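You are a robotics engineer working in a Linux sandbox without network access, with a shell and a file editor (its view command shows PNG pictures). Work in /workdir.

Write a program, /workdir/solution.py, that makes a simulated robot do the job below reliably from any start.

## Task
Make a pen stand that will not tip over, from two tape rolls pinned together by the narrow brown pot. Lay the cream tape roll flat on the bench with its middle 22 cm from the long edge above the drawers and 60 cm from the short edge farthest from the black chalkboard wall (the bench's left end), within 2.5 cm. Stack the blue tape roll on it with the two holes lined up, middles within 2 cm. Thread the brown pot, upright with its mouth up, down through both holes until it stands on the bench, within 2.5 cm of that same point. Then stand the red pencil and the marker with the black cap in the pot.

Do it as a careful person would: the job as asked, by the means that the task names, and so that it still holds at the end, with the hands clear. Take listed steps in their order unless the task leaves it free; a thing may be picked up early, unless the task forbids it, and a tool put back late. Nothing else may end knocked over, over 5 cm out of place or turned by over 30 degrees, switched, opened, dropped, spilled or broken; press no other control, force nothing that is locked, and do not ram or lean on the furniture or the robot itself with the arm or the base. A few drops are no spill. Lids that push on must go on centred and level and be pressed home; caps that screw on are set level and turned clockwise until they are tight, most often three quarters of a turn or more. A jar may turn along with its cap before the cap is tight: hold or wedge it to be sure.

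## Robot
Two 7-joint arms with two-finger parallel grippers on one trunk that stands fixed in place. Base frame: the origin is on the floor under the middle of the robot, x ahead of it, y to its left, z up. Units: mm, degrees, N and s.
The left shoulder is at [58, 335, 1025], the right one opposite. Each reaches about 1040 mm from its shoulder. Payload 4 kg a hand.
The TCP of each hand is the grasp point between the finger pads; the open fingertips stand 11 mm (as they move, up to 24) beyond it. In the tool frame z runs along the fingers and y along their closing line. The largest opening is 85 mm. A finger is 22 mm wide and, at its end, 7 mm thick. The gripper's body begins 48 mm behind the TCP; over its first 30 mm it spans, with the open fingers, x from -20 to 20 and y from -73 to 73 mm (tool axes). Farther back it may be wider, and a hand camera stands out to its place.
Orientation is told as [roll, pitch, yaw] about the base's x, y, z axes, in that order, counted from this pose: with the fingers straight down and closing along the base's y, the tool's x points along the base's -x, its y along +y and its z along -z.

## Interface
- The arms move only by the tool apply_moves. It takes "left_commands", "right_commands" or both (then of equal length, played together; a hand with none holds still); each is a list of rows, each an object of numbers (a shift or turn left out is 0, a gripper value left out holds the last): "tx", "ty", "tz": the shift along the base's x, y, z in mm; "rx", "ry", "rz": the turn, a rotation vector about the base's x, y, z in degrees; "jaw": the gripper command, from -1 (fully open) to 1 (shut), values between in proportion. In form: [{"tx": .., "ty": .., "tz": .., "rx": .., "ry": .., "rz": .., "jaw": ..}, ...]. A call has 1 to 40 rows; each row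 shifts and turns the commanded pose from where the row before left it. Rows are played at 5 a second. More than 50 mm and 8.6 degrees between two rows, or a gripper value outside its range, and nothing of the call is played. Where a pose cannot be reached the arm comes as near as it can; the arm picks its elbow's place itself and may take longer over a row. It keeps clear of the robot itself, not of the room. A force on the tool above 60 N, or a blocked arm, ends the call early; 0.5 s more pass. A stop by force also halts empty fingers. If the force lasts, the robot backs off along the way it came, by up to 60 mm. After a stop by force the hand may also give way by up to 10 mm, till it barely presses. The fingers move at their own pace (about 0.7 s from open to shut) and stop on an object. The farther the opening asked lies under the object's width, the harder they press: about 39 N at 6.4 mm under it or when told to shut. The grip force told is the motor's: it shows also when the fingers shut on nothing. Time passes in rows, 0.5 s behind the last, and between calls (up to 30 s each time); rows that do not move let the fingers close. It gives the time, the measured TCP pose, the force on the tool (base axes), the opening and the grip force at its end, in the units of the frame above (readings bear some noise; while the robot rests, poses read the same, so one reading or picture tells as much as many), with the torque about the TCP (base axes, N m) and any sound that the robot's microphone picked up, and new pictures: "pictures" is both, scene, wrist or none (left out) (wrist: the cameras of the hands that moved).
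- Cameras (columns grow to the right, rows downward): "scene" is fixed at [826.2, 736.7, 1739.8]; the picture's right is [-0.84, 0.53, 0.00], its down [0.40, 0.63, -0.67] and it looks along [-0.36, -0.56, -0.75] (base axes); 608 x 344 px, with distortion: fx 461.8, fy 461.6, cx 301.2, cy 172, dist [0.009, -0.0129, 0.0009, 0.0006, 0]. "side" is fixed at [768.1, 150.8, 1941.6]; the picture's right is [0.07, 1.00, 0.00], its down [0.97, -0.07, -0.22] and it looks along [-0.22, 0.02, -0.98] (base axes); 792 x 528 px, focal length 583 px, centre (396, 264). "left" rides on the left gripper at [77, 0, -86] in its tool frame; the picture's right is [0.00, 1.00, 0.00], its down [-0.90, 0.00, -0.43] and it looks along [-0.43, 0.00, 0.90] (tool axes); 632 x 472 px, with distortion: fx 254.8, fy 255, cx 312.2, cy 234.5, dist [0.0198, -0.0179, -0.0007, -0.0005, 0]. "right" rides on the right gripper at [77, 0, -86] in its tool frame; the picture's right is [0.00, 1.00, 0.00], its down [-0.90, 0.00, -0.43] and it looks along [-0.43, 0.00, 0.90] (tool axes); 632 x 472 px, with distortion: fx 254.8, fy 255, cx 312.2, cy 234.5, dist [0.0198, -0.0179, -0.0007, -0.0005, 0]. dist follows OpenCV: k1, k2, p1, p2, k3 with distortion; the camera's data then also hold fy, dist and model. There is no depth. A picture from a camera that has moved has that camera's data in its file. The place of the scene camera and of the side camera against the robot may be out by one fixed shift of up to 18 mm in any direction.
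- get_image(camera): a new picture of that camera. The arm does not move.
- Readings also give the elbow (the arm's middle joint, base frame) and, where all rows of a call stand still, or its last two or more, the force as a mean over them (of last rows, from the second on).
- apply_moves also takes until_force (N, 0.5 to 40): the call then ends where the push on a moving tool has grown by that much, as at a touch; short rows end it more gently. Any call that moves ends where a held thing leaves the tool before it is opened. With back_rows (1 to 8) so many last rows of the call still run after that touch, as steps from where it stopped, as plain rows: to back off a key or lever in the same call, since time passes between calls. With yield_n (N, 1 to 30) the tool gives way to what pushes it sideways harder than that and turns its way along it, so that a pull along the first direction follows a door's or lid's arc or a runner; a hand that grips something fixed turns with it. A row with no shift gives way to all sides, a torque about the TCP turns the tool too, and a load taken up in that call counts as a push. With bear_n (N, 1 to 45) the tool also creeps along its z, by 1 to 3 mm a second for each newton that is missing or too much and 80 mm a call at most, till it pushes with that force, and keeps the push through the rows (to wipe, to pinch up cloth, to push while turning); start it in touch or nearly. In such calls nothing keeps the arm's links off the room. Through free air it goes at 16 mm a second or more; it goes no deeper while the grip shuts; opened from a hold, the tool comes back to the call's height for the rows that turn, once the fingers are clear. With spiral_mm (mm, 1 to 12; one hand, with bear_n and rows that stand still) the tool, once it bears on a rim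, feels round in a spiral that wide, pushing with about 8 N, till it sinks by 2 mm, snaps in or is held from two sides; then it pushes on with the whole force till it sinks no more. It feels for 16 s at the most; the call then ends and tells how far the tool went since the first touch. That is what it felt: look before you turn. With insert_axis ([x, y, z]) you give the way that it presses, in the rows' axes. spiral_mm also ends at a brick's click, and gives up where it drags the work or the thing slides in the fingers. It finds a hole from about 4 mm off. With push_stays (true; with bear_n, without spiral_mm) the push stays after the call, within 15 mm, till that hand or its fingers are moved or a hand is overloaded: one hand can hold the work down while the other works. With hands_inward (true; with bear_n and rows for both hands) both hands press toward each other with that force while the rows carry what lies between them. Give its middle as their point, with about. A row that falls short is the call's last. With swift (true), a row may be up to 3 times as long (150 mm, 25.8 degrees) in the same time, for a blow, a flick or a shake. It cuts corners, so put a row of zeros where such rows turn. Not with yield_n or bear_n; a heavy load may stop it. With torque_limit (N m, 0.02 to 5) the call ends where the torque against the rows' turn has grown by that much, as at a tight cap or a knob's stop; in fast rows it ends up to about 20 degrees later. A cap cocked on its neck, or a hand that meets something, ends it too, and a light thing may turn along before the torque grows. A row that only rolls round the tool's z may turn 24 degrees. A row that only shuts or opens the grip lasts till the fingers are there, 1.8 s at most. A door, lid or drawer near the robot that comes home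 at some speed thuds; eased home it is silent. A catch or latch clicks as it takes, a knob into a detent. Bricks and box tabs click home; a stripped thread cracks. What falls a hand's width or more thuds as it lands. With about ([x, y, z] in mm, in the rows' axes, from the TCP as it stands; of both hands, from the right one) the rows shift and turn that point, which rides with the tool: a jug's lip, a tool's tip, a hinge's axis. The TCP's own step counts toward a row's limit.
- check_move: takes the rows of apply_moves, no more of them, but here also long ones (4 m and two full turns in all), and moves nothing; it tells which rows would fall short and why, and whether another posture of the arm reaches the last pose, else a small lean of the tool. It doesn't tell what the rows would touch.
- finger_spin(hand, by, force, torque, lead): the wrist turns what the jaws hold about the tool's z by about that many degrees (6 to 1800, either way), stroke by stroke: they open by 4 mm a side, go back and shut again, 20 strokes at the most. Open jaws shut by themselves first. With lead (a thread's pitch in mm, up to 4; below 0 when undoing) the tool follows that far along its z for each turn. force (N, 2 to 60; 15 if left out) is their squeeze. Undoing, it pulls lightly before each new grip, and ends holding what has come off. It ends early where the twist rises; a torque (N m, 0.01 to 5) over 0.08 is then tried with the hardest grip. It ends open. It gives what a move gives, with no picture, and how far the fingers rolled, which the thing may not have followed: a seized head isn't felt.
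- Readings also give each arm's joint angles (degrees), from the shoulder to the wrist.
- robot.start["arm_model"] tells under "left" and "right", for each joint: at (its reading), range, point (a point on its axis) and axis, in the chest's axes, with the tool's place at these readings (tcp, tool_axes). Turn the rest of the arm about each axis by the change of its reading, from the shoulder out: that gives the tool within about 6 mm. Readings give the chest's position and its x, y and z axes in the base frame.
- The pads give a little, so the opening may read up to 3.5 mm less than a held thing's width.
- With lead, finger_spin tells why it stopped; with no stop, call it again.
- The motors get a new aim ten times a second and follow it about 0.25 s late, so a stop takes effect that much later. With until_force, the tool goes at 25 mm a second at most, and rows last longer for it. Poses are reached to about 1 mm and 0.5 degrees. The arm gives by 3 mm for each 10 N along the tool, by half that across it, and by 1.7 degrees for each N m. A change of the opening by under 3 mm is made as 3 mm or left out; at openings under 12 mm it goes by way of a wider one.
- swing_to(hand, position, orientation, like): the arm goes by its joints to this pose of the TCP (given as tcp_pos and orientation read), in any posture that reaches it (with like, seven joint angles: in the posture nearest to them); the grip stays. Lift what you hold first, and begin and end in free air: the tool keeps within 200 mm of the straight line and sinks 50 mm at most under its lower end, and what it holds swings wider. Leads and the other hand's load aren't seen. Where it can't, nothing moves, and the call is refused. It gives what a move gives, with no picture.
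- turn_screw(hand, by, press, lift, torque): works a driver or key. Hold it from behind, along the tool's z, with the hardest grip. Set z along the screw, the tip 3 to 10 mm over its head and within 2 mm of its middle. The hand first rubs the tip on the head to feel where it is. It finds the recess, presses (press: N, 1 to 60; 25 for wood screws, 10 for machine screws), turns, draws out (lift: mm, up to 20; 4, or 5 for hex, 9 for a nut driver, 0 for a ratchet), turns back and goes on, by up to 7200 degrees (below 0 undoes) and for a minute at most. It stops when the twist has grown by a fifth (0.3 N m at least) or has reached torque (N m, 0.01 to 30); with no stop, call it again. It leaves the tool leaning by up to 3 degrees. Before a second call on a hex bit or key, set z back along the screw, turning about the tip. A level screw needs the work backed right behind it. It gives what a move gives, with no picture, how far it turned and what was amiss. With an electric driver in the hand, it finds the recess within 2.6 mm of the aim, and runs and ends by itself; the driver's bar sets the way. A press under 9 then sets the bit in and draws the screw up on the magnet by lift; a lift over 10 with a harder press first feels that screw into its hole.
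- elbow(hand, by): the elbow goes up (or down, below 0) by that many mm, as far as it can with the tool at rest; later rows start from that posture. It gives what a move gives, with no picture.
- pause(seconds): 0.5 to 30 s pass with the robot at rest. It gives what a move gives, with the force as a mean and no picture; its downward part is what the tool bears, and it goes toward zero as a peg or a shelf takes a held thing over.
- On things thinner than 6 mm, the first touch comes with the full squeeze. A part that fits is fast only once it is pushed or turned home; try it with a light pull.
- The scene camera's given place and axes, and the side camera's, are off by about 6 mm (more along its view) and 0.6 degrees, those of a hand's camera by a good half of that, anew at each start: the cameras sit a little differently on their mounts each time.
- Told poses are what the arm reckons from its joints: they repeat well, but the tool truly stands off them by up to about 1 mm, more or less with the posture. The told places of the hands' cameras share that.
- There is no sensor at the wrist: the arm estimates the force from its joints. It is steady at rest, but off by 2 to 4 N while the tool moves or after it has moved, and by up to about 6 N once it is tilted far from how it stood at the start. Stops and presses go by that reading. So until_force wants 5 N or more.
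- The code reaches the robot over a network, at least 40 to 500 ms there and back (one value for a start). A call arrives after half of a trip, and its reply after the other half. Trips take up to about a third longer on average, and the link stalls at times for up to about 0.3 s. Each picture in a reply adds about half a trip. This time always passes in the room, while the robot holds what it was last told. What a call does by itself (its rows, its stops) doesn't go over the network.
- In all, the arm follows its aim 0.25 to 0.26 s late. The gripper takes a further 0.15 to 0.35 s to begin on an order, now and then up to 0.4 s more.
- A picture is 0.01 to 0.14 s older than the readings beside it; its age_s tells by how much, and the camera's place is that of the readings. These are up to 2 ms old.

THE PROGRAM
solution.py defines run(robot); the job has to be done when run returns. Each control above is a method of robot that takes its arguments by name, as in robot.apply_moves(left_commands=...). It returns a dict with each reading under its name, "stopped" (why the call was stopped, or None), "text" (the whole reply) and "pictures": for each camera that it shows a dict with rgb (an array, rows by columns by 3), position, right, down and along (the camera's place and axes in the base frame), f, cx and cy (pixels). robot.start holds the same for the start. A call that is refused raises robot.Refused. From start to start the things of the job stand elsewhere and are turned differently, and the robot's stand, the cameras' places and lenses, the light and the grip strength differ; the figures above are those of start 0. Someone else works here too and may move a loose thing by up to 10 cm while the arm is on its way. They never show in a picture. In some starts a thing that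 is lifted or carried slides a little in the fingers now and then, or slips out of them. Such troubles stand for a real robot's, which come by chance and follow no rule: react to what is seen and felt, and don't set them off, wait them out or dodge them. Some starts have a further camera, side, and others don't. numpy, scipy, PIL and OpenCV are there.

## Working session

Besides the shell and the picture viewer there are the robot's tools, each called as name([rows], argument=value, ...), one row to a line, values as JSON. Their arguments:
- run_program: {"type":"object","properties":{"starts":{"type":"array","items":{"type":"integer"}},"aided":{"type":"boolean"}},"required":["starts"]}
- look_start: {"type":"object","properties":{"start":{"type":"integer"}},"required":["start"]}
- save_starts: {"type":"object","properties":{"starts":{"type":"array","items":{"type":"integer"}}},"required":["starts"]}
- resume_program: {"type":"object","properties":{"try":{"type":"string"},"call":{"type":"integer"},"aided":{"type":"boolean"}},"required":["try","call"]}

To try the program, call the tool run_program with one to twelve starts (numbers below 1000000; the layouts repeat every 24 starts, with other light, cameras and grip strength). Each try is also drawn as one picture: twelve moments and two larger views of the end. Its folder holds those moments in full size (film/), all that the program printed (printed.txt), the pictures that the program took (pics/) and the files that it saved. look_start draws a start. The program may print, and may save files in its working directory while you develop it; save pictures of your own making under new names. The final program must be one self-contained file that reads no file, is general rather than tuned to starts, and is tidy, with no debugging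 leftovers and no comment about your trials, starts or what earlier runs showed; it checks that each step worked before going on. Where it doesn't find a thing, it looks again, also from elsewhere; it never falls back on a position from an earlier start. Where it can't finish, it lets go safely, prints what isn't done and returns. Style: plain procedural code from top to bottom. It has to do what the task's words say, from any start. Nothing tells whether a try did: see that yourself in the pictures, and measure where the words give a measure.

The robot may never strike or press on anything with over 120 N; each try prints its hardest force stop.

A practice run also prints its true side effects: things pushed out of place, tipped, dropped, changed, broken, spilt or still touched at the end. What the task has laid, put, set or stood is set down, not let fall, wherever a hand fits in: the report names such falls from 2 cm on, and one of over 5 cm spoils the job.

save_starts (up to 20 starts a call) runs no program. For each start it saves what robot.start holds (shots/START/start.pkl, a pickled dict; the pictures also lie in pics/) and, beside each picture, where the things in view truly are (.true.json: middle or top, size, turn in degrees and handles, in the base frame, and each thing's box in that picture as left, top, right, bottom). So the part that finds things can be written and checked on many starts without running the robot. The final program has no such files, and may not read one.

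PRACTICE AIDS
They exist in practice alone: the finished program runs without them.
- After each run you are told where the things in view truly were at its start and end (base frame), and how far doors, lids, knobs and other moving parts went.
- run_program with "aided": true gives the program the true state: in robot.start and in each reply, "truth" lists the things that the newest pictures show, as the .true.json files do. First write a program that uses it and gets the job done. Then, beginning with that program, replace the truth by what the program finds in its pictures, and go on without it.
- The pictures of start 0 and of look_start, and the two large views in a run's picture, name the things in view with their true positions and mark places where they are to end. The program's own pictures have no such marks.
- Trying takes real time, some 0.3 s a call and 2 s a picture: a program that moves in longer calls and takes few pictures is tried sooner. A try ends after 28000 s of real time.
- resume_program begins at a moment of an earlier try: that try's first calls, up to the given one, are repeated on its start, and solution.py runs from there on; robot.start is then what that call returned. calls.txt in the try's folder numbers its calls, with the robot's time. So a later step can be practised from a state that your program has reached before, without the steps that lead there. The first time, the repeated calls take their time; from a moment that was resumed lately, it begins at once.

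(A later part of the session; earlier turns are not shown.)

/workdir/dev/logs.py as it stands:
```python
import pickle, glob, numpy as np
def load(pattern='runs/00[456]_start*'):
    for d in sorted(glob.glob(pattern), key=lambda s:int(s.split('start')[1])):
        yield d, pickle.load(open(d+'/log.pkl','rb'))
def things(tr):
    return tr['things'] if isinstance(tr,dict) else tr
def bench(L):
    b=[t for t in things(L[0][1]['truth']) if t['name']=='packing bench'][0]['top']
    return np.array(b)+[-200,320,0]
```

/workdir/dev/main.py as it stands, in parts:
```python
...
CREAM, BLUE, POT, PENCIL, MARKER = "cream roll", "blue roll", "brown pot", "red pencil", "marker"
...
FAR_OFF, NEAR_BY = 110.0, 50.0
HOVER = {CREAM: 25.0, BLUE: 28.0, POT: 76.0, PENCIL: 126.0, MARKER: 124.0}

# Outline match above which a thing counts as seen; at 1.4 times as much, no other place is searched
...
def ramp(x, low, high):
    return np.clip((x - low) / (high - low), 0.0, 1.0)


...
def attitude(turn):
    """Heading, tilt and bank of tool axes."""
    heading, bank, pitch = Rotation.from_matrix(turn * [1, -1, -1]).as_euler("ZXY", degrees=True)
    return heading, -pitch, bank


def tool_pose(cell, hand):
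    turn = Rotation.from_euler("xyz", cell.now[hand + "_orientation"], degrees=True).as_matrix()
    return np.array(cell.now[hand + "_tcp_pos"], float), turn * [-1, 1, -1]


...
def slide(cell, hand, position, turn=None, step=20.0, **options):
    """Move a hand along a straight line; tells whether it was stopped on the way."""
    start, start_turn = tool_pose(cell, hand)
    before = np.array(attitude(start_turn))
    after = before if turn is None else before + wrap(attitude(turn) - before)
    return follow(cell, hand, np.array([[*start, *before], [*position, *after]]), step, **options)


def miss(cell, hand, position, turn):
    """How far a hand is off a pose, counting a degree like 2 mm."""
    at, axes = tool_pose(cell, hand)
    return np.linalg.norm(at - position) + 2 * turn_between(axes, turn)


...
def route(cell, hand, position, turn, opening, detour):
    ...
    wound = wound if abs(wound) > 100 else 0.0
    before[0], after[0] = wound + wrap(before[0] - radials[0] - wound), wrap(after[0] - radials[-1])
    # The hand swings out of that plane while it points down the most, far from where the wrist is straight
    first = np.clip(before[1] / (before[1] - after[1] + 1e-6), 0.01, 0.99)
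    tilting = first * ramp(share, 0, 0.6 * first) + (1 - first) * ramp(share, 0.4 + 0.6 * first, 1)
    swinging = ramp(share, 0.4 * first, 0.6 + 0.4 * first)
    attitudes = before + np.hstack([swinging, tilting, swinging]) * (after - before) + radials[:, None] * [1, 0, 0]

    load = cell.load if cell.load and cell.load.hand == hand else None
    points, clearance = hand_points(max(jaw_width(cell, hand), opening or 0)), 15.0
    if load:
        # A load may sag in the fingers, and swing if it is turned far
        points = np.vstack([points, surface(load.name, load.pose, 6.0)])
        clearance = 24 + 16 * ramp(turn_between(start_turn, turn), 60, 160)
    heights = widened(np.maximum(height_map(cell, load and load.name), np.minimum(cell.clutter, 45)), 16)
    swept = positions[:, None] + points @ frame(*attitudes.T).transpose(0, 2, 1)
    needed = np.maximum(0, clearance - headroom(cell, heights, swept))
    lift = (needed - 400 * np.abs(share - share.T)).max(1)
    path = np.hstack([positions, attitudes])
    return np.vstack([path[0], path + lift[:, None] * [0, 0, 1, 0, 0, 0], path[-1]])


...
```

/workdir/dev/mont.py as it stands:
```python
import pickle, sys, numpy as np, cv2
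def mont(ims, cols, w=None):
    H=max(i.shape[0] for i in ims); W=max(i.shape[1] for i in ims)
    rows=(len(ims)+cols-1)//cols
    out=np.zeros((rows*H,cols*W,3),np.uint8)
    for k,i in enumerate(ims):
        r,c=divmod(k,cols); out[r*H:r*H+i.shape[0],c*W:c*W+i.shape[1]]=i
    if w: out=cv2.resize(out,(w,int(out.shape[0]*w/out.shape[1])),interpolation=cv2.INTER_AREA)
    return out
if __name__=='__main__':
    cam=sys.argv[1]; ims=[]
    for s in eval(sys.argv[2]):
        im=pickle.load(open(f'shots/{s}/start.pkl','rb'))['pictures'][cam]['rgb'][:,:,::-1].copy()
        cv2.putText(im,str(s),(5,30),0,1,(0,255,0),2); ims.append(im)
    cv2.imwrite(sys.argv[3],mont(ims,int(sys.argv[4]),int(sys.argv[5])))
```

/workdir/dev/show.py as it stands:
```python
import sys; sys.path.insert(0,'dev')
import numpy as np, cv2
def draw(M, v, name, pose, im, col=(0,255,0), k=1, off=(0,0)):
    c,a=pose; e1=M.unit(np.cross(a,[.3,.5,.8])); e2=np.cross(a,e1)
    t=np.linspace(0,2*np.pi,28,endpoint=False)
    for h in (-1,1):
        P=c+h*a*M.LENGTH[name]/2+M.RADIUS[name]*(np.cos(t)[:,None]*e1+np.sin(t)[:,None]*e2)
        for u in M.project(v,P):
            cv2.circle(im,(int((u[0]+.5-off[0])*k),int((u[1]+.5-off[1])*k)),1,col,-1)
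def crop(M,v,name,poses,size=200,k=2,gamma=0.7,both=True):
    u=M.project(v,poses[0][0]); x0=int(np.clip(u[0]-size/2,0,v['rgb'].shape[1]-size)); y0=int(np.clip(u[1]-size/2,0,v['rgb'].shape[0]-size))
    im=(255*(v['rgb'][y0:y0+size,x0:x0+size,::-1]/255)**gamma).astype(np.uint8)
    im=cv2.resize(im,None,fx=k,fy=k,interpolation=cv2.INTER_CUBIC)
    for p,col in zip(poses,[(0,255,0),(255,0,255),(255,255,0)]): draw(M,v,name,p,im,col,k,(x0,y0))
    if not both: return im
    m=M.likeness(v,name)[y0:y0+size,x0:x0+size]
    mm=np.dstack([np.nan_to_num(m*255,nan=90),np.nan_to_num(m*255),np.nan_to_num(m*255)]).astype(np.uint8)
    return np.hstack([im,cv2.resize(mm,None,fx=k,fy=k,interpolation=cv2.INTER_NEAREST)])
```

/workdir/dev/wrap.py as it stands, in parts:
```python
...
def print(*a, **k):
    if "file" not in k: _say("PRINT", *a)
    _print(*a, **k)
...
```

```bash
cd /workdir && sed -n 800,1130p dev/main.py; cat dev/wrap.py
```

```text
            yield 0.2 * angle, angle, (-3, 0, along), FULL_OPENING
            yield 0.2 * angle + 30, angle, (-10, 0, along), 72.0
    else:
        opening, along = 2 * RADIUS[name] + 24, LENGTH[name] / 2 - (25 if name == PENCIL else 16)
        for angle in (90, 105, 120):
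            sin, cos = np.sin(np.radians(angle)), np.cos(np.radians(angle))
            yield angle - 90, angle, (RADIUS[name] - 1.5 - fingertip(opening) * sin + 11 * cos, 0, along), opening


def choose_grasp(cell, name):
    """The least costly grasp, unlike those that failed at this place; in a direct one the thing can be stood up."""
    centre, axis = cell.pose[name]
    upright = stands(cell.pose[name])
    maps, best = obstacles(cell, name), None
    failed = [(hand, turn) for place, hand, turn in cell.tried if np.linalg.norm(place - centre) < 25]
    spins = range(-140, 141, 20) if upright else (0, 14, -14, 27, -27) if name == POT else (0,)
    for hand, sign, (cost, angle, offset, opening) in product(HANDS, (1,) if upright else (1, -1), grips(name)):
        direct = angle <= 90 and (sign == 1 or name == PENCIL)
        inward = level(radial(cell, hand, centre)) if upright else -UP
        sideways = unit(np.cross(sign * axis, inward))
        basis = np.column_stack([np.cross(sideways, sign * axis), sideways, sign * axis])
        points = hand_points(opening)
        for spin in spins:
            spun = basis @ Rotation.from_euler("z", spin, degrees=True).as_matrix()
            position, turn = centre + spun @ offset, spun @ frame(0.0, float(angle))
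            back = unit(across(UP, turn[:, 1]) - turn[:, 2])
            total = (cost + (0 if direct else 200) - 0.08 * SIDE[hand] * (position[1] - cell.goal[1])
                     + sum(10 + 40 * ramp(turn_between(turn, t), 60, 0) for h, t in failed if h == hand)
                     + max(strain(cell, hand, position + d * back, turn) for d in (0, FAR_OFF)))
            if total < (best.cost if best else np.inf):
                total += max(crowding(cell, maps, position + d * back + points @ turn.T) for d in (0, 25))
            if total < (best.cost if best else np.inf):
                held = (centre - position) @ turn, (sign if name == PENCIL else 1) * axis @ turn
                best = SimpleNamespace(name=name, hand=hand, position=position, turn=turn, back=back,
                                       opening=opening, pose=held, direct=direct, cost=total)
    if not best:
        raise Setback(f"no hand can get at the {name}")
    return best


def choose_release(cell, centre, axis):
    """The least costly tool pose that puts the load at a centre, along an axis or, without one, lying any way."""
    load = cell.load
    turn = tool_pose(cell, load.hand)[1]
    held = turn @ load.pose[1]
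    if axis is None:
        flat = level(attitude(turn)[0] if abs(held[2]) > 0.7 else bearing(held))
        turn = turn_onto(held, flat) @ turn
        turn = turn_onto(unit(across(turn[:, 2], flat)), -UP) @ turn
    else:
        turn = turn_onto(held, UP) @ turn
    maps, points, options = obstacles(cell, load.name), hand_points(load.opening), []
    for spin in range(-180, 180, 15):
        spun = Rotation.from_euler("z", spin, degrees=True).as_matrix() @ turn
        spun = spun if axis is None else turn_onto(UP, axis) @ spun
        position = centre - spun @ load.pose[0]
        pressing = min(crowding(cell, maps, position + 3 * UP + points @ spun.T), 300)
        options.append((strain(cell, load.hand, position, spun) + pressing + (15 if spin else 0), position, spun))
    cost, position, spun = min(options, key=lambda option: option[0])
    if cost >= 300 and not (load.name in PENS and axis is not None and cost < np.inf and spun[2, 2] < 0.15):
        raise Setback(f"the hand has no room to put the {load.name} down")
    return position, spun


# ---------------------------------------------------------------- the job

def in_place(cell, name):
    """Whether a thing and all that it rests on are seen where they belong."""
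    below = STEPS[:min(STEPS.index(name), 3)]
    if name not in cell.pose or name in cell.redo or below and not in_place(cell, below[-1]):
        return False
    centre, axis = cell.pose[name]
    height = centre[2] - cell.goal[2]
    if name in PENS:
        if not stands(cell.pose[name]):
            return False
        inside = centre + axis * (0.65 * LENGTH[POT] - height) / axis[2]
        foot = height - axis[2] * LENGTH[name] / 2
        return apart(inside, cell.pose[POT][0]) < RADIUS[POT] - 2 and foot < POT_FLOOR + 18
    rest = LENGTH[name] / 2 + (LENGTH[CREAM] if name == BLUE else 0)
    if angle_between(axis, UP) > 10 or abs(height - rest) > 10:
        return False
    if name == POT:
        return apart(centre, cell.goal) < 19 and all(apart(centre, cell.pose[roll][0]) < 18 for roll in ROLLS)
    cream, blue = cell.pose[CREAM][0], cell.pose.get(BLUE, (cell.goal,))[0]
    pinned = POT in cell.pose and stands(cell.pose[POT]) and apart(blue, cell.pose[POT][0]) < 18
    if blue[2] > cream[2] + 8 and apart(blue, cream) < 2 * RADIUS[CREAM]:
        return apart(blue, cream) < (16 if pinned else 10) and apart(cream, cell.goal) < 18
    return name == CREAM and apart(cream, cell.goal) < 10


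def seat(cell, name):
    """The pose in which a thing belongs, given those that are already there."""
    if name not in PENS:
        under = [cell.pose[roll][0] for roll in STEPS[:STEPS.index(name)]] or [cell.goal]
        height = LENGTH[name] / 2 + (LENGTH[CREAM] if name == BLUE else 0)
        return np.array([*np.mean(under, 0)[:2], cell.goal[2] + height]), UP
    floor = np.array([*cell.pose[POT][0][:2], cell.goal[2] + POT_FLOOR])
    other = PENS[1 - PENS.index(name)]
    if in_place(cell, other):
        spots = plane(np.arange(-14, 15), np.arange(-14, 15), 0).reshape(-1, 3)
        room = np.minimum(off_footprint(other, cell.pose[other], floor + spots), POT_FLOOR_RADIUS + 2 - apart(spots, 0))
        foot, axis = floor + spots[np.argmax(room)], UP
    else:
        # The first pen leans away from the robot, which leaves the near half of the pot to the second
        foot, axis = floor + 6 * level(0), unit(UP + 0.09 * level(0))
    return foot + axis * LENGTH[name] / 2, axis


def in_the_way(cell, name):
    """The topmost thing of a later step that lies on a thing or in its place, or None."""
    for other in reversed(STEPS[STEPS.index(name) + 1:]):
        if other in cell.pose and not in_place(cell, other):
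            points = surface(other, cell.pose[other], 4.0)
            place = seat(cell, name)
            on_top = (off_footprint(name, cell.pose[name], points) < -3) & (points[:, 2] > cell.pose[name][0][2] + 3)
            in_seat = (off_footprint(name, place, points) < 6) & (points[:, 2] > place[0][2] - LENGTH[name] / 2 + 3)
            if on_top.any() or in_seat.any():
                return other
    return None


def measure_bench(cell):
    """Find the bench's edges by sight and its height by a light touch on a bare spot."""
    views = [view for lookout in LOOKOUTS[:2 + cell.setbacks] for view in look_from(cell, lookout)]
    cell.pose = {}
    cell.goal[2] = bench_height(cell, views)
    measure_edges(cell, views)
    locate_all(cell, views, STEPS)
    map_clutter(cell, views)

    hand, opening = "right", 30.0
    position = free_spot(cell, hand, 110) + fingertip(opening) * UP
    travel(cell, hand, position + 40 * UP, frame(radial(cell, hand, position), 0.0), opening)
    error = feel_for_support(cell, hand, position, 18)
    rise(cell, hand, 60)
    if error is None or error > 18:
        raise Setback("the bench is not felt where it is seen")
    cell.goal[2] += error
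    cell.pose = {name: (centre + error * UP, axis) for name, (centre, axis) in cell.pose.items()}
    views = align_cameras(cell, views)
    measure_edges(cell, views)
    cell.pose = {}
    locate_all(cell, views, STEPS)


def survey(cell):
    """Find all things anew, looking from further places as long as one is missing; end at rest."""
    views, missing = [], STEPS
    for lookout in LOOKOUTS:
        if missing:
            views += look_from(cell, lookout)
            locate_all(cell, views, missing)
            missing = [name for name in STEPS if name not in cell.pose]
    map_clutter(cell, views)
    for hand in HANDS:
        go_to_lookout(cell, hand, LOOKOUTS[0])


def keep_aim(cell, grasp, tolerance, lengthwise=0.0):
    """Look at the thing to be gripped and correct the grasp; the thing must not have moved.

    From close by the hand hides a pen's ends, so of a shift along the pen only the share lengthwise is believed.
    """
    old_centre, old_axis = cell.pose[grasp.name]
    score, (centre, axis) = fit_resting(cell, look(cell, grasp.hand), grasp.name, (old_centre, old_axis))
    if grasp.name in PENS:
        centre = centre - (1 - lengthwise) * ((centre - old_centre) @ axis) * axis
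    twist = turn_onto(old_axis, axis)
    position = centre + twist @ (grasp.position - old_centre)
    if score < 0.8 * SEEN[grasp.name] or np.linalg.norm(position - grasp.position) > tolerance:
        raise Setback(f"the {grasp.name} has moved")
    cell.pose[grasp.name] = centre, axis
    grasp.position, grasp.turn = position, twist @ grasp.turn


def pick_up(cell, grasp):
    """Close in on a thing in stages, looking at each, and grip it."""
    hand, name = grasp.hand, grasp.name
    travel(cell, hand, grasp.position + FAR_OFF * grasp.back, grasp.turn, grasp.opening)
    keep_aim(cell, grasp, 14, 0.5)
    blocked = slide(cell, hand, grasp.position + NEAR_BY * grasp.back, grasp.turn)
    keep_aim(cell, grasp, 7)
    blocked = blocked or slide(cell, hand, grasp.position + 35 * grasp.back, grasp.turn)
    if name in PENS and cell.pose[name][0][2] < cell.goal[2] + RADIUS[name] + 2:
        # A pen on the bench is so low that the fingertips feel for the bench and back off a hair
        height = None if blocked else feel_for_support(cell, hand, grasp.position, 9)
        if height is None or height > 4:
            raise Setback(f"the fingers did not get down beside the {name}")
        rise(cell, hand, 2.0)
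    elif blocked or slide(cell, hand, grasp.position, step=10.0, until_force=10):
        raise Setback(f"the fingers met something near the {name}")
    keep_aim(cell, grasp, 7)
    cell.load = grasp
    set_jaws(cell, hand, 0.0)


def watch_stand(cell, hand):
    """Bring the free hand to where its camera sees the stand and the other hand's load from the side."""
    heading = radial(cell, hand, cell.goal) - 40 * SIDE[hand]
    travel(cell, hand, cell.goal - 180 * level(heading) + 195 * UP, frame(heading, 62.0))


def measure_load(cell, views):
    """See how the load lies in the fingers, where it can slide and swing on the pads."""
    load = cell.load
    position, turn = tool_pose(cell, load.hand)
    pose = position + turn @ load.pose[0], turn @ load.pose[1]
    score, seen = fit(cell, views, load.name, pose, (7, 2, 5, 2, 8, 2), turn, position)
    if load.name == POT:
        # The pot's outline tells little of its lean, so a swing has to suit far better than a mere slide
        score, seen = best_of([(score - 0.12, seen), fit(cell, views, POT, pose, (7, 2, 5, 0, 0, 0), turn, position)])
    centre, axis = cell.pose[load.name] = seen if score > SEEN[load.name] else pose
    load.pose = (centre - position) @ turn, axis @ turn


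def measure_stand(cell, views):
    """See afresh the part of the stand that the load is to go on or into; a faint sight of it counts for less."""
    part = {BLUE: CREAM, POT: BLUE, PENCIL: POT, MARKER: POT}.get(cell.load.name)
    if part:
        score, pose = fit_resting(cell, views, part, cell.pose[part])
        if score < 0.6 * SEEN[part] and part != CREAM:
            raise Setback(f"the {part} is not where it was")
        shift = (pose[0] - cell.pose[part][0]) * ramp(score / SEEN[part], 1.1, 2.0)
        for name in [part] + [pen for pen in PENS if in_place(cell, pen)]:
            cell.pose[name] = cell.pose[name][0] + shift, cell.pose[name][1]


def set_down(cell, at_stand):
    """Carry the load to its seat or to a free spot, and lower it till it bears at the right height."""
    load = cell.load
    hand, name = load.hand, load.name
    upright = name in ROLLS or name == POT and load.direct
    spot = free_spot(cell, hand, max(RADIUS[name], LENGTH[name] / 2) + 50, name)
    aside = (spot + LENGTH[name] / 2 * UP, UP) if upright else (spot + FOOT_RADIUS[name] * UP, None)
    hover = (HOVER[name] if at_stand else 25.0) * UP
    for attempt in range(5):
        position, turn = choose_release(cell, *(seat(cell, name) if at_stand else aside))
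        travel(cell, hand, position + hover, turn)
        if at_stand and attempt == 0:
            watch_stand(cell, OTHER[hand])
        views = look(cell, *HANDS)
        measure_load(cell, views)
        if at_stand:
            measure_stand(cell, views)
        centre, axis = seat(cell, name) if at_stand else aside
        position, turn = choose_release(cell, centre, axis)
        if miss(cell, hand, position + hover, turn) > 18:
            continue
        slide(cell, hand, position + hover, turn)
        height = feel_for_support(cell, hand, position, 26 if name == PENCIL else 16)
        if height is not None and height < (14 if name in PENS else 9):
            cell.pose[name] = centre, turn @ load.pose[1] if axis is None else axis
            cell.load = None
            return
        slide(cell, hand, position + hover, step=15.0)
    if at_stand and name == POT:
        # The cream roll may have shifted unseen under the blue one
        cell.redo.add(CREAM)
    raise Setback(f"the {name} does not come to rest where it should")


def let_go(cell, grasp):
    """Put down what is still held, on a free spot or else right below; open the fingers and lift them clear."""
    try:
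        if cell.load:
            set_down(cell, at_stand=False)
    finally:
        if cell.load:
            cell.load = None
            cell.pose.pop(grasp.name, None)
            position = tool_pose(cell, grasp.hand)[0]
            feel_for_support(cell, grasp.hand, np.array([*position[:2], cell.goal[2] + 15]), 0)
        set_jaws(cell, grasp.hand, max(grasp.opening - 6, 30.0) if grasp.name in ROLLS else grasp.opening)
        rise(cell, grasp.hand, 70)


def do_step(cell, name):
    """Bring a thing to its seat. What is in its way, or can't be stood up from where it lies, goes aside first."""
    obstacle = in_the_way(cell, name)
    cell.redo.discard(obstacle or name)
    grasp = choose_grasp(cell, obstacle or name)
    cell.tried.append((cell.pose[grasp.name][0], grasp.hand, grasp.turn))
    try:
        pick_up(cell, grasp)
        if grasp.direct and not obstacle:
            set_down(cell, at_stand=True)
    finally:
        let_go(cell, grasp)


def new_cell(robot):
    """All that the robot knows; the stand's place begins as a point in front of it, till the bench is measured.

    pose holds the things that are found, load the grasp in use, tried the grasps made so far,
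    and redo the things that are to be set down anew even if they seem to be in place.
    """
    chest = np.array(robot.start["chest position"], float)
    return SimpleNamespace(
        robot=robot, now=robot.start, random=np.random.default_rng(0), pose={}, load=None, tried=[],
        redo=set(), setbacks=0, mount={}, skew={hand: np.zeros(3) for hand in HANDS},
        shoulder={hand: chest + [SHOULDER_AHEAD, SIDE[hand] * SHOULDER_ASIDE, 0] for hand in HANDS},
        goal=chest + [660, 0, -180], edges=(), clutter=np.zeros((len(GRID_X), len(GRID_Y))))


def run(robot):
    """Measure the bench, then look and do the first step that is not done, till all is seen in place."""
    cell = new_cell(robot)
    measured, undone = False, STEPS
    for rounds_left in reversed(range(MAX_ROUNDS)):
        try:
            if not measured:
                measure_bench(cell)
                measured = True
            survey(cell)
            undone = [name for name in STEPS if not in_place(cell, name)]
            if not undone or not rounds_left or cell.setbacks >= MAX_SETBACKS:
                break
            # A pen that is lost does not hold up the other one
            found = [name for name in undone if name in cell.pose and (name == undone[0] or undone[0] in PENS)]
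            if not found:
                raise Setback(f"the {undone[0]} is not to be seen")
            do_step(cell, found[0])
        except (Setback, robot.Refused) as reason:
            print(f"Setback: {reason}")
            cell.setbacks += 1
    print("Not in place: " + ", ".join(undone) if undone else "The pen stand is built and both pens stand in it.")


# ---- development wrapper (not part of the final program)
import pickle as _pickle, traceback as _traceback
_LOG = []
class _Spy:
    def __init__(self, robot):
        self._r = robot; self.start = robot.start; self.Refused = robot.Refused
        self._now = robot.start
        _LOG.append(("start", robot.start))
    def __getattr__(self, name):
        def call(**kw):
            r = getattr(self._r, name)(**kw)
            if "left_tcp_pos" in r: self._now = r
            else: r["readings"] = {k: v for k, v in self._now.items() if k not in ("pictures", "truth")}
            stack = [f.name for f in _traceback.extract_stack()[:-1]]
            stack = stack[stack.index("_run") + 1:] if "_run" in stack else stack[-4:]
            r["args"] = kw; r["call"] = name
            _LOG.append(("/".join(stack), r))
            return r
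        return call
_DBG = open("dbg.txt", "w")
def _say(*a):
    print(len(_LOG) - 1, *a, file=_DBG, flush=True)
def _f(v, n=1):
    return "[" + " ".join(f"{x:.{n}f}" for x in v) + "]"
def _truth_near(name, centre):
    kind = {CREAM: "masking tape", BLUE: "masking tape", POT: "brush pot", PENCIL: "pencil", MARKER: "marker"}[name]
    out = []
    for _, r in _LOG[::-1][:2]:
        tr = r.get("truth") or []
        tr = tr["things"] if isinstance(tr, dict) else tr
        out += [t for t in tr if t["name"] == kind and "centre" in t]
    if not out: return ""
    t = min(out, key=lambda t: np.linalg.norm(t["centre"] - centre))
    return "err " + _f(centre - t["centre"]) + f" truetilt {t.get('tilt')}"
def _hook(fname, after):
    f = globals()[fname]
    def g(*a, **k):
        r = f(*a, **k); after(r, *a, **k); return r
    g.__name__ = fname; globals()[fname] = g
def _a_fit(r, cell, views, name, *a, **k):
    who = [f.name for f in _traceback.extract_stack()]
    for w in ("keep_aim", "measure_load", "measure_stand"):
        if w in who: _say("   ", w, name, f"{r[0]:.2f}", _f(r[1][0]), _f(r[1][1], 2), "moved", _f(r[1][0] - a[0][0]), f"{angle_between(r[1][1], a[0][1]):.1f}", _truth_near(name, r[1][0]))
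_hook("fit", _a_fit)
_hook("locate", lambda r, cell, views, name: _say("locate", name, f"{r:.2f}", *((_f(cell.pose[name][0]), _f(cell.pose[name][1], 2), _truth_near(name, cell.pose[name][0])) if name in cell.pose else ("MISSING",))))
_hook("measure_edges", lambda r, cell, views: _say("goal", _f(cell.goal), [round(float(bearing(n)), 1) for n, _ in cell.edges], {k: _f(v) for k, v in cell.mount.items()}))
_hook("choose_grasp", lambda r, cell, name: _say("GRASP", name, r.hand, _f(r.position), _f(attitude(r.turn), 0), "direct", r.direct, f"cost {r.cost:.0f}"))
_hook("feel_for_support", lambda r, cell, hand, *a: _say("    touch", r if r is None else f"{r:.1f}", _f(attitude(tool_pose(cell, hand)[1]), 0), _f(cell.now[hand + "_joint angles"], 0)))
_print = print
def print(*a, **k):
    if "file" not in k: _say("PRINT", *a)
    _print(*a, **k)
_inner = run
def _run(robot): _inner(robot)
def run(robot):
    try: _run(_Spy(robot))
    finally: _pickle.dump(_LOG, open("log.pkl", "wb"))
```

```bash
cd /workdir && python3 - <<'E'
from PIL import Image
import json
ims=[]
for n in ["105_left","107_left","113_left","120_left"]:
    im=Image.open(f"runs/026_start2409/pics/{n}.png"); ims.append(im)
    j=json.load(open(f"runs/026_start2409/pics/{n}.json")); print(n,{k:j[k] for k in j if k in("position","along","time","age_s")})
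W,H=ims[0].size
o=Image.new("RGB",(2*W,2*H))
for i,im in enumerate(ims): o.paste(im,((i%2)*W,(i//2)*H))
o.save("/tmp/a2409.png")
E
```

```text
105_left {'position': [414.3, 337.9, 1070.4], 'along': [-0.0219, -0.4261, -0.9044], 'age_s': 0.055}
107_left {'position': [416.1, 338.7, 1011.0], 'along': [-0.0335, -0.4242, -0.9049], 'age_s': 0.048}
113_left {'position': [413.9, 338.5, 961.5], 'along': [-0.0294, -0.4247, -0.9049], 'age_s': 0.024}
120_left {'position': [501.3, 334.5, 1303.5], 'along': [0.165, -0.0002, -0.9863], 'age_s': 0.032}
```

View /tmp/a2409.png

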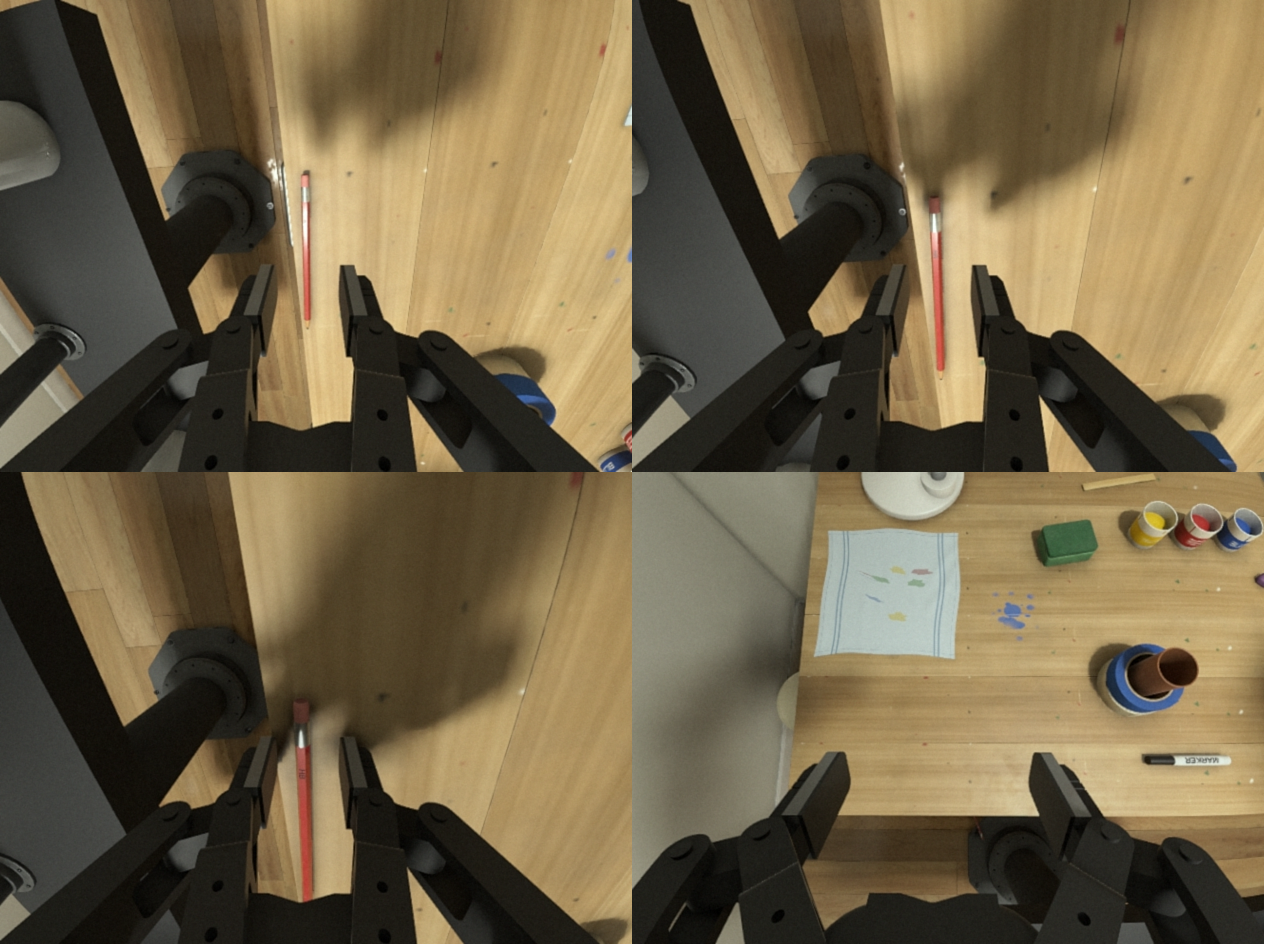

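```bash
cd /workdir && ls runs | awk -F_ '{print $1}' | uniq -c | tail -12; cat dev/v.py; cat dev/t13.py; ls runs/024*/ | head -20
```

```text
      1 015
      1 016
      1 017
      1 018
      1 019
     12 020
      1 021
      1 022
     12 023
     12 024
     12 025
     12 026
import sys; sys.path.insert(0,'dev')
import main as M, pickle
from main import *
from logs import *
from show import *
from mont import mont
def session(d):
    L=pickle.load(open(d+'/log.pkl','rb'))
    cell=new_cell(SimpleNamespace(start=L[0][1]))
    if 'truth' in L[0][1] and any(t['name']=='packing bench' for t in things(L[0][1]['truth'])): cell.goal=bench(L).astype(float)
    else:
        g=[l for l in open(d+'/dbg.txt') if ' goal ' in l][-1]
        cell.goal=np.array(g.split('[')[1].split(']')[0].split(),float)
    def view(k):
        r=L[k][1]; cell.now=r['readings']; c=r['args']['camera']; return make_view(cell,c,r['pictures'][c])
    for k,(t,r) in enumerate(L[1:7],1):
        if r['call']=='get_image': view(k)
    return L,cell,view
def full(v,name=None,poses=(),k=1.5):
    im=cv2.resize(v['rgb'][...,::-1].astype(np.uint8),None,fx=k,fy=k,interpolation=cv2.INTER_CUBIC)
    for p,col in zip(poses,[(0,255,0),(255,0,255),(255,255,0)]): draw(M,v,name,p,im,col,k)
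    if name is None: return im
    m=M.likeness(v,name)
    mm=np.dstack([np.nan_to_num(m*255,nan=90),np.nan_to_num(m*255),np.nan_to_num(m*255)]).astype(np.uint8)
    return np.hstack([im,cv2.resize(mm,None,fx=k,fy=k,interpolation=cv2.INTER_NEAREST)])
def P(c,a): return np.array(c,float),unit(np.array(a,float))
import pickle,glob,sys
for d in sorted(glob.glob(sys.argv[1])):
    L=pickle.load(open(d+'/log.pkl','rb')); o=d[5:]+' '
    for k,(t,r) in enumerate(L):
        if t.endswith('pick_up/set_jaws/play'):
            h=[a for a in r['args']][0].split('_')[0]; n=L[k+1][1]
            o+=f"| {h[0]} w{r[h+'_gripper_width']:.1f} f{r[h+'_finger_force']:.0f}"+(' SLIP' if n.get('stopped') else f"->{n[h+'_gripper_width']:.1f} ")
    print(o)
runs/024_start1200/:
calls.txt
dbg.txt
film
film.png
log.pkl
pics
printed.txt
solution.py

runs/024_start1201/:
calls.txt
dbg.txt
film
film.png
log.pkl
pics
printed.txt
solution.py
```

```bash
cd /workdir && cat > dev/t14.py <<'E'
# how far inside the front edge is the load's centre during the first carry?
import pickle,glob,sys,numpy as np
from scipy.spatial.transform import Rotation as R
OFF={'cream roll':None,'blue roll':None,'brown pot':None,'red pencil':-61,'marker':-53}
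for d in sorted(sum([glob.glob(a) for a in sys.argv[1:]],[]),key=lambda d:int(d.split('start')[1])%24):
    L=pickle.load(open(d+'/log.pkl','rb')); dbg=open(d+'/dbg.txt').read().split('\n')
    g=[l for l in dbg if ' goal ' in l][-1]; goal=np.array(g.split('[')[1].split(']')[0].split(),float); ex=goal[0]-220
    o=f"{d[5:]} L{int(d.split('start')[1])%24:2d} "
    for k,(t,r) in enumerate(L):
        if t.endswith('pick_up/set_jaws/play'):
            h=[a for a in r['args']][0].split('_')[0]
            name=[l for l in dbg if 'GRASP' in l and int(l.split()[0])<=k][-1].split('GRASP ')[1]
            name=[n for n in OFF if name.startswith(n)][0]
            ka=[l for l in dbg if 'keep_aim' in l and int(l.split()[0])<=k][-1]
            c=np.array(ka.split('[')[1].split(']')[0].split(),float)
            p=np.array(r[h+'_tcp_pos']); rel=c-p; rot=R.identity(); ins=[c[0]-ex]; zs=[0]
            p0=p.copy()
            for row in L[k+1][1]['args'].get(h+'_commands',[]):
                p=p+[row.get(a,0) for a in('tx','ty','tz')]; rot=R.from_rotvec(np.radians([row.get(a,0) for a in('rx','ry','rz')]))*rot
                ins.append((p+rot.apply(rel))[0]-ex)
            o+=f"| {name.split()[0][:3]} {ins[0]:4.0f} min{min(ins):4.0f}@{np.argmin(ins)*.2:.1f} "+('SLIP' if L[k+1][1].get('stopped') else '')
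    print(o)
E
python3 dev/t14.py 'runs/024*' 'runs/023*' 'runs/020*'
```

```text
024_start1200 L 0 | cre  287 min 220@2.0 | blu  199 min 149@1.0 | bro  349 min 225@2.0 | red   55 min  54@1.0 | mar   90 min  73@2.0 
020_start96 L 0 | cre  286 min 218@2.4 | blu  200 min 200@0.0 | bro  350 min 223@1.8 | red   56 min  55@0.8 | mar   90 min  74@2.0 
024_start1201 L 1 | cre  175 min 175@0.0 | blu  286 min 222@2.8 | bro  336 min 223@1.6 | red   37 min  37@0.0 | mar   90 min  90@0.0 
020_start97 L 1 | cre  149 min 149@0.0 | blu  341 min 224@2.8 | bro  336 min 224@1.4 | red   37 min  37@0.0 | mar   90 min  90@0.0 
024_start1202 L 2 | cre  237 min 219@1.2 | blu  190 min 190@0.0 | bro  355 min 226@1.6 | red  140 min 140@0.0 SLIP| red  144 min 144@0.0 | mar   90 min  90@0.0 
020_start98 L 2 | cre  238 min 219@1.2 | blu  191 min 191@0.0 | bro  352 min 223@1.8 | red  142 min 142@0.0 SLIP| red  153 min 153@0.0 | mar   92 min  92@0.0 
024_start1203 L 3 | cre  298 min 220@1.8 | blu  178 min 178@0.0 | bro  358 min 224@1.6 | red   14 min  14@0.0 | mar   87 min  87@0.0 
020_start99 L 3 | cre  297 min 220@1.8 | blu  180 min 180@0.0 | bro  358 min 222@1.6 | red   15 min  15@0.0 | mar   90 min  90@0.0 
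024_start1204 L 4 | cre  337 min 219@2.0 | blu  205 min 205@0.0 | bro  416 min 226@2.2 | red   54 min  54@0.0 | mar   88 min  88@0.0 
020_start100 L 4 | cre  339 min 219@2.0 | blu  136 min 136@0.0 | bro  417 min 222@2.2 | blu  146 min 146@0.0 | cre  202 min 202@0.0 | blu  266 min 223@1.8 | bro  147 min 147@0.0 | red   56 min  56@0.0 | mar   90 min  90@0.0 
024_start1205 L 5 | cre  198 min 198@0.0 | blu  301 min 224@2.4 | bro  435 min 223@2.4 | red  107 min 107@0.0 | mar   92 min  92@0.0 
020_start101 L 5 | cre  196 min 196@0.0 | blu  300 min 224@2.2 | bro  432 min 221@2.2 | red  105 min 105@0.0 | mar   90 min  90@0.0 
024_start1206 L 6 | cre  302 min 220@1.2 | blu  216 min 214@1.0 | bro  378 min 224@2.2 | red   88 min  73@2.4 SLIP| red   86 min  86@0.0 | mar   91 min  91@0.0 
020_start102 L 6 | cre  304 min 220@1.2 | blu  218 min 218@0.0 | bro  381 min 224@2.0 | red   89 min  71@2.4 | mar   92 min  92@0.0 
024_start1207 L 7 | cre  184 min 184@0.0 | blu  306 min 223@2.0 | bro  337 min 224@1.6 | red   34 min  34@0.0 | mar   89 min  89@0.0 
020_start103 L 7 | cre  180 min 180@0.0 | blu  304 min 224@1.8 | bro  332 min 225@1.4 | red   30 min  30@0.0 | mar   87 min  87@0.0 
024_start1208 L 8 | cre  188 min 188@0.0 | blu  228 min 220@1.0 | bro  388 min 222@1.8 | red  187 min 152@2.6 | mar   88 min  88@0.0 
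020_start104 L 8 | cre  189 min 189@0.0 | blu  228 min 224@2.2 | bro  389 min 222@1.8 | red  186 min 151@2.6 | mar   90 min  90@0.0 
024_start1209 L 9 | cre  194 min 194@0.0 | blu  224 min 218@1.0 SLIP| blu  220 min 218@1.0 | bro  360 min 221@1.8 | red    9 min   9@0.0 | mar   90 min  90@1.0 
020_start105 L 9 | cre  194 min 194@0.0 | blu  223 min 218@0.8 | bro  360 min 222@1.6 | red   10 min  10@0.0 | mar   90 min  90@0.0 
024_start1210 L10 | cre  226 min 218@0.8 | blu  203 min 203@0.0 | bro  402 min 225@2.2 | red  127 min 127@0.0 | mar   92 min  91@1.2 SLIP| mar   92 min  92@0.0 
020_start106 L10 | cre  223 min 218@0.8 | blu  200 min 200@0.0 | bro  400 min 224@2.2 | red  125 min 125@0.0 | mar   90 min  90@0.0 
024_start1211 L11 | cre  340 min 219@2.0 | blu  350 min 222@2.2 | bro  338 min 221@1.6 | red   69 min  69@0.0 | mar   93 min  75@2.0 
020_start107 L11 | cre  339 min 219@2.0 | blu  351 min 222@2.2 | bro  407 min 222@2.0 | red   69 min  69@0.0 | mar   92 min  81@2.0 
023_start108 L12 | cre  236 min 220@0.8 | blu  326 min 221@2.0 | bro  352 min 221@1.8 | red   62 min  62@0.0 | mar   90 min  90@0.0 
023_start109 L13 | cre  297 min 220@1.2 | blu  254 min 223@1.8 | bro  428 min 221@2.4 | red   30 min  30@0.8 SLIP| red   34 min  34@0.0 | mar   90 min  90@0.0 
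023_start110 L14 | cre  274 min 220@1.0 | blu  347 min 221@2.4 | bro  421 min 225@2.2 | red   50 min  44@1.8 | mar   90 min  90@0.0 
023_start111 L15 | cre  284 min 220@2.0 | blu  267 min 225@1.8 | bro  401 min 225@2.0 | red   64 min  64@0.0 | mar   88 min  88@0.0 
023_start112 L16 | cre  230 min 220@1.4 | blu  222 min 220@0.8 | bro  351 min 223@1.6 | red   95 min  84@2.0 | mar   90 min  90@0.0 
023_start113 L17 | cre  264 min 220@1.0 | blu  226 min 223@2.2 | bro  351 min 225@2.0 | red   64 min  59@1.4 | mar   90 min  90@0.0 
023_start114 L18 | cre  231 min 220@1.2 | blu  190 min 190@0.0 | bro  350 min 221@2.0 | red   37 min  37@0.0 | mar   92 min  92@0.0 
023_start115 L19 | cre  319 min 220@2.0 | blu  334 min 228@2.4 | bro  440 min 222@2.4 | red   13 min  11@1.4 | mar   90 min  65@2.2 
023_start116 L20 | cre  225 min 219@0.6 | blu  245 min 224@1.6 | bro  346 min 223@1.6 | red  127 min  88@4.0 | mar   89 min  89@0.0 
023_start117 L21 | cre  245 min 220@0.8 | blu  190 min 190@0.0 | bro  429 min 224@2.4 | red  116 min  96@2.2 | mar   88 min  88@0.0 
023_start118 L22 | cre  226 min 221@0.6 | blu  235 min 221@2.0 | bro  385 min 220@2.0 | red   76 min  60@2.4 | mar   93 min  87@1.6 
023_start119 L23 | cre  270 min 219@2.0 | blu  238 min 226@2.0 | bro  380 min 230@1.8 | red   48 min  47@0.8 | mar   90 min  90@0.0 
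```

```bash
cd /workdir && cat > dev/t15.py <<'E'
import pickle,glob,sys,numpy as np
from scipy.spatial.transform import Rotation as R
d=sys.argv[1]; want=sys.argv[2]
L=pickle.load(open(d+'/log.pkl','rb')); dbg=open(d+'/dbg.txt').read().split('\n')
g=[l for l in dbg if ' goal ' in l][-1]; goal=np.array(g.split('[')[1].split(']')[0].split(),float); ex=goal[0]-220
for k,(t,r) in enumerate(L):
    if t.endswith('pick_up/set_jaws/play'):
        h=[a for a in r['args']][0].split('_')[0]
        name=[l for l in dbg if 'GRASP' in l and int(l.split()[0])<=k][-1].split('GRASP ')[1]
        if not name.startswith(want): continue
        print(name)
        ka=[l for l in dbg if 'keep_aim' in l and int(l.split()[0])<=k][-1]
        c=np.array(ka.split('[')[1].split(']')[0].split(),float)
        p=np.array(r[h+'_tcp_pos']); rel=c-p; rot=R.identity()
        for i,row in enumerate(L[k+1][1]['args'].get(h+'_commands',[])):
            p=p+[row.get(a,0) for a in('tx','ty','tz')]; rot=R.from_rotvec(np.radians([row.get(a,0) for a in('rx','ry','rz')]))*rot
            cc=p+rot.apply(rel); tip=p+rot.apply(rel)*147/61
            print(f"{(i+1)*.2:.1f} tcp in {p[0]-ex:5.0f} h {p[2]-goal[2]:4.0f} centre in {cc[0]-ex:5.0f} h {cc[2]-goal[2]:4.0f}  tip in {tip[0]-ex:5.0f} h {tip[2]-goal[2]:4.0f}")
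E
python3 dev/t15.py runs/024_start1209 red
```

```text
red pencil left [406.5 261.2 874.8] [87 -0 0] direct True cost -11
0.2 tcp in    12 h   49 centre in     9 h   28  tip in     4 h   -1
0.4 tcp in    16 h   62 centre in     9 h   40  tip in     0 h   10
0.6 tcp in    23 h   62 centre in     9 h   40  tip in    -9 h   10
0.8 tcp in    29 h   62 centre in    10 h   40  tip in   -18 h   10
1.0 tcp in    36 h   62 centre in    10 h   40  tip in   -26 h   10
1.2 tcp in    43 h   62 centre in    11 h   41  tip in   -33 h   11
1.4 tcp in    50 h   69 centre in    13 h   48  tip in   -40 h   18
1.6 tcp in    57 h   78 centre in    14 h   56  tip in   -45 h   26
1.8 tcp in    63 h   86 centre in    17 h   64  tip in   -49 h   34
2.0 tcp in    70 h   94 centre in    20 h   73  tip in   -52 h   43
2.2 tcp in    77 h  102 centre in    23 h   81  tip in   -53 h   51
2.4 tcp in    84 h  111 centre in    27 h   89  tip in   -53 h   59
2.6 tcp in    91 h  119 centre in    32 h   98  tip in   -51 h   68
2.8 tcp in    98 h  127 centre in    38 h  105  tip in   -46 h   75
3.0 tcp in   104 h  134 centre in    45 h  109  tip in   -39 h   73
3.2 tcp in   110 h  141 centre in    52 h  112  tip in   -29 h   70
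3.4 tcp in   115 h  148 centre in    60 h  115  tip in   -18 h   68
3.6 tcp in   121 h  155 centre in    69 h  118  tip in    -5 h   66
3.8 tcp in   127 h  162 centre in    78 h  121  tip in     9 h   65
4.0 tcp in   132 h  168 centre in    87 h  125  tip in    24 h   63
4.2 tcp in   138 h  175 centre in    97 h  128  tip in    40 h   63
4.4 tcp in   146 h  185 centre in   110 h  134  tip in    59 h   63
4.6 tcp in   156 h  196 centre in   125 h  141  tip in    81 h   64
4.8 tcp in   165 h  207 centre in   139 h  149  tip in   103 h   67
5.0 tcp in   174 h  218 centre in   154 h  157  tip in   126 h   72
5.2 tcp in   183 h  229 centre in   169 h  167  tip in   149 h   78
5.4 tcp in   193 h  241 centre in   184 h  177  tip in   173 h   87
5.6 tcp in   200 h  263 centre in   196 h  198  tip in   190 h  108
5.8 tcp in   207 h  284 centre in   208 h  219  tip in   209 h  128
6.0 tcp in   216 h  285 centre in   223 h  221  tip in   232 h  131
6.2 tcp in   224 h  278 centre in   236 h  215  tip in   252 h  127
```

```bash
cd /workdir && cp dev/main.py dev/main_026.py && python3 - <<'E'
s=open('dev/main.py').read()
old='''    start, start_turn = tool_pose(cell, hand)
    before, after = np.array(attitude(start_turn)), np.array(attitude(turn))
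    share = np.linspace(0, 1, 61)[:, None]
    positions = start + share * (position - start)
    positions -= detour'''
new='''    start, start_turn = tool_pose(cell, hand)
    before, after = np.array(attitude(start_turn)), np.array(attitude(turn))
    load, inward = cell.load if cell.load and cell.load.hand == hand else None, np.zeros(3)
    if load:
        # Near the front edge a load is first drawn inward, so that it stays above the bench when the hand turns
        outward, edge = cell.edges[0]
        inward = -outward * max(0.0, start @ outward - max(edge - ROOM_TO_TURN, position @ outward))
    progress = np.linspace(-0.25, 1, 76)[:, None]
    share = ramp(progress, 0, 1)
    positions = start + ramp(progress, -0.25, 0) * inward + share * (position - start - inward)
    positions -= detour'''
assert s.count(old)==1; s=s.replace(old,new)
old='''    load = cell.load if cell.load and cell.load.hand == hand else None
    points, clearance'''
new='''    points, clearance'''
assert s.count(old)==1; s=s.replace(old,new)
old='''np.abs(share - share.T)).max(1)'''
new='''np.abs(progress - progress.T)).max(1)'''
assert s.count(old)==1; s=s.replace(old,new)
old='''HOVER = {CREAM: 25.0, BLUE: 28.0, POT: 76.0, PENCIL: 126.0, MARKER: 124.0}
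'''
new=old+'''
# How far inside the bench's front edge a hand has to be before it turns a load
ROOM_TO_TURN = 130.0
'''
assert s.count(old)==1; s=s.replace(old,new)
open('dev/main.py','w').write(s)
E
diff dev/main_026.py dev/main.py; awk 'length>120' dev/main.py; cat dev/main.py dev/wrap.py > solution.py; python3 -c "import ast;ast.parse(open('solution.py').read())"
```

```text
48a49,51
> # How far inside the bench's front edge a hand has to be before it turns a load
> ROOM_TO_TURN = 130.0
> 
701,702c704,711
<     share = np.linspace(0, 1, 61)[:, None]
<     positions = start + share * (position - start)
---
>     load, inward = cell.load if cell.load and cell.load.hand == hand else None, np.zeros(3)
>     if load:
>         # Near the front edge a load is first drawn inward, so that it stays above the bench when the hand turns
>         outward, edge = cell.edges[0]
>         inward = -outward * max(0.0, start @ outward - max(edge - ROOM_TO_TURN, position @ outward))
>     progress = np.linspace(-0.25, 1, 76)[:, None]
>     share = ramp(progress, 0, 1)
>     positions = start + ramp(progress, -0.25, 0) * inward + share * (position - start - inward)
716d724
<     load = cell.load if cell.load and cell.load.hand == hand else None
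725c733
<     lift = (needed - 400 * np.abs(share - share.T)).max(1)
---
>     lift = (needed - 400 * np.abs(progress - progress.T)).max(1)
```

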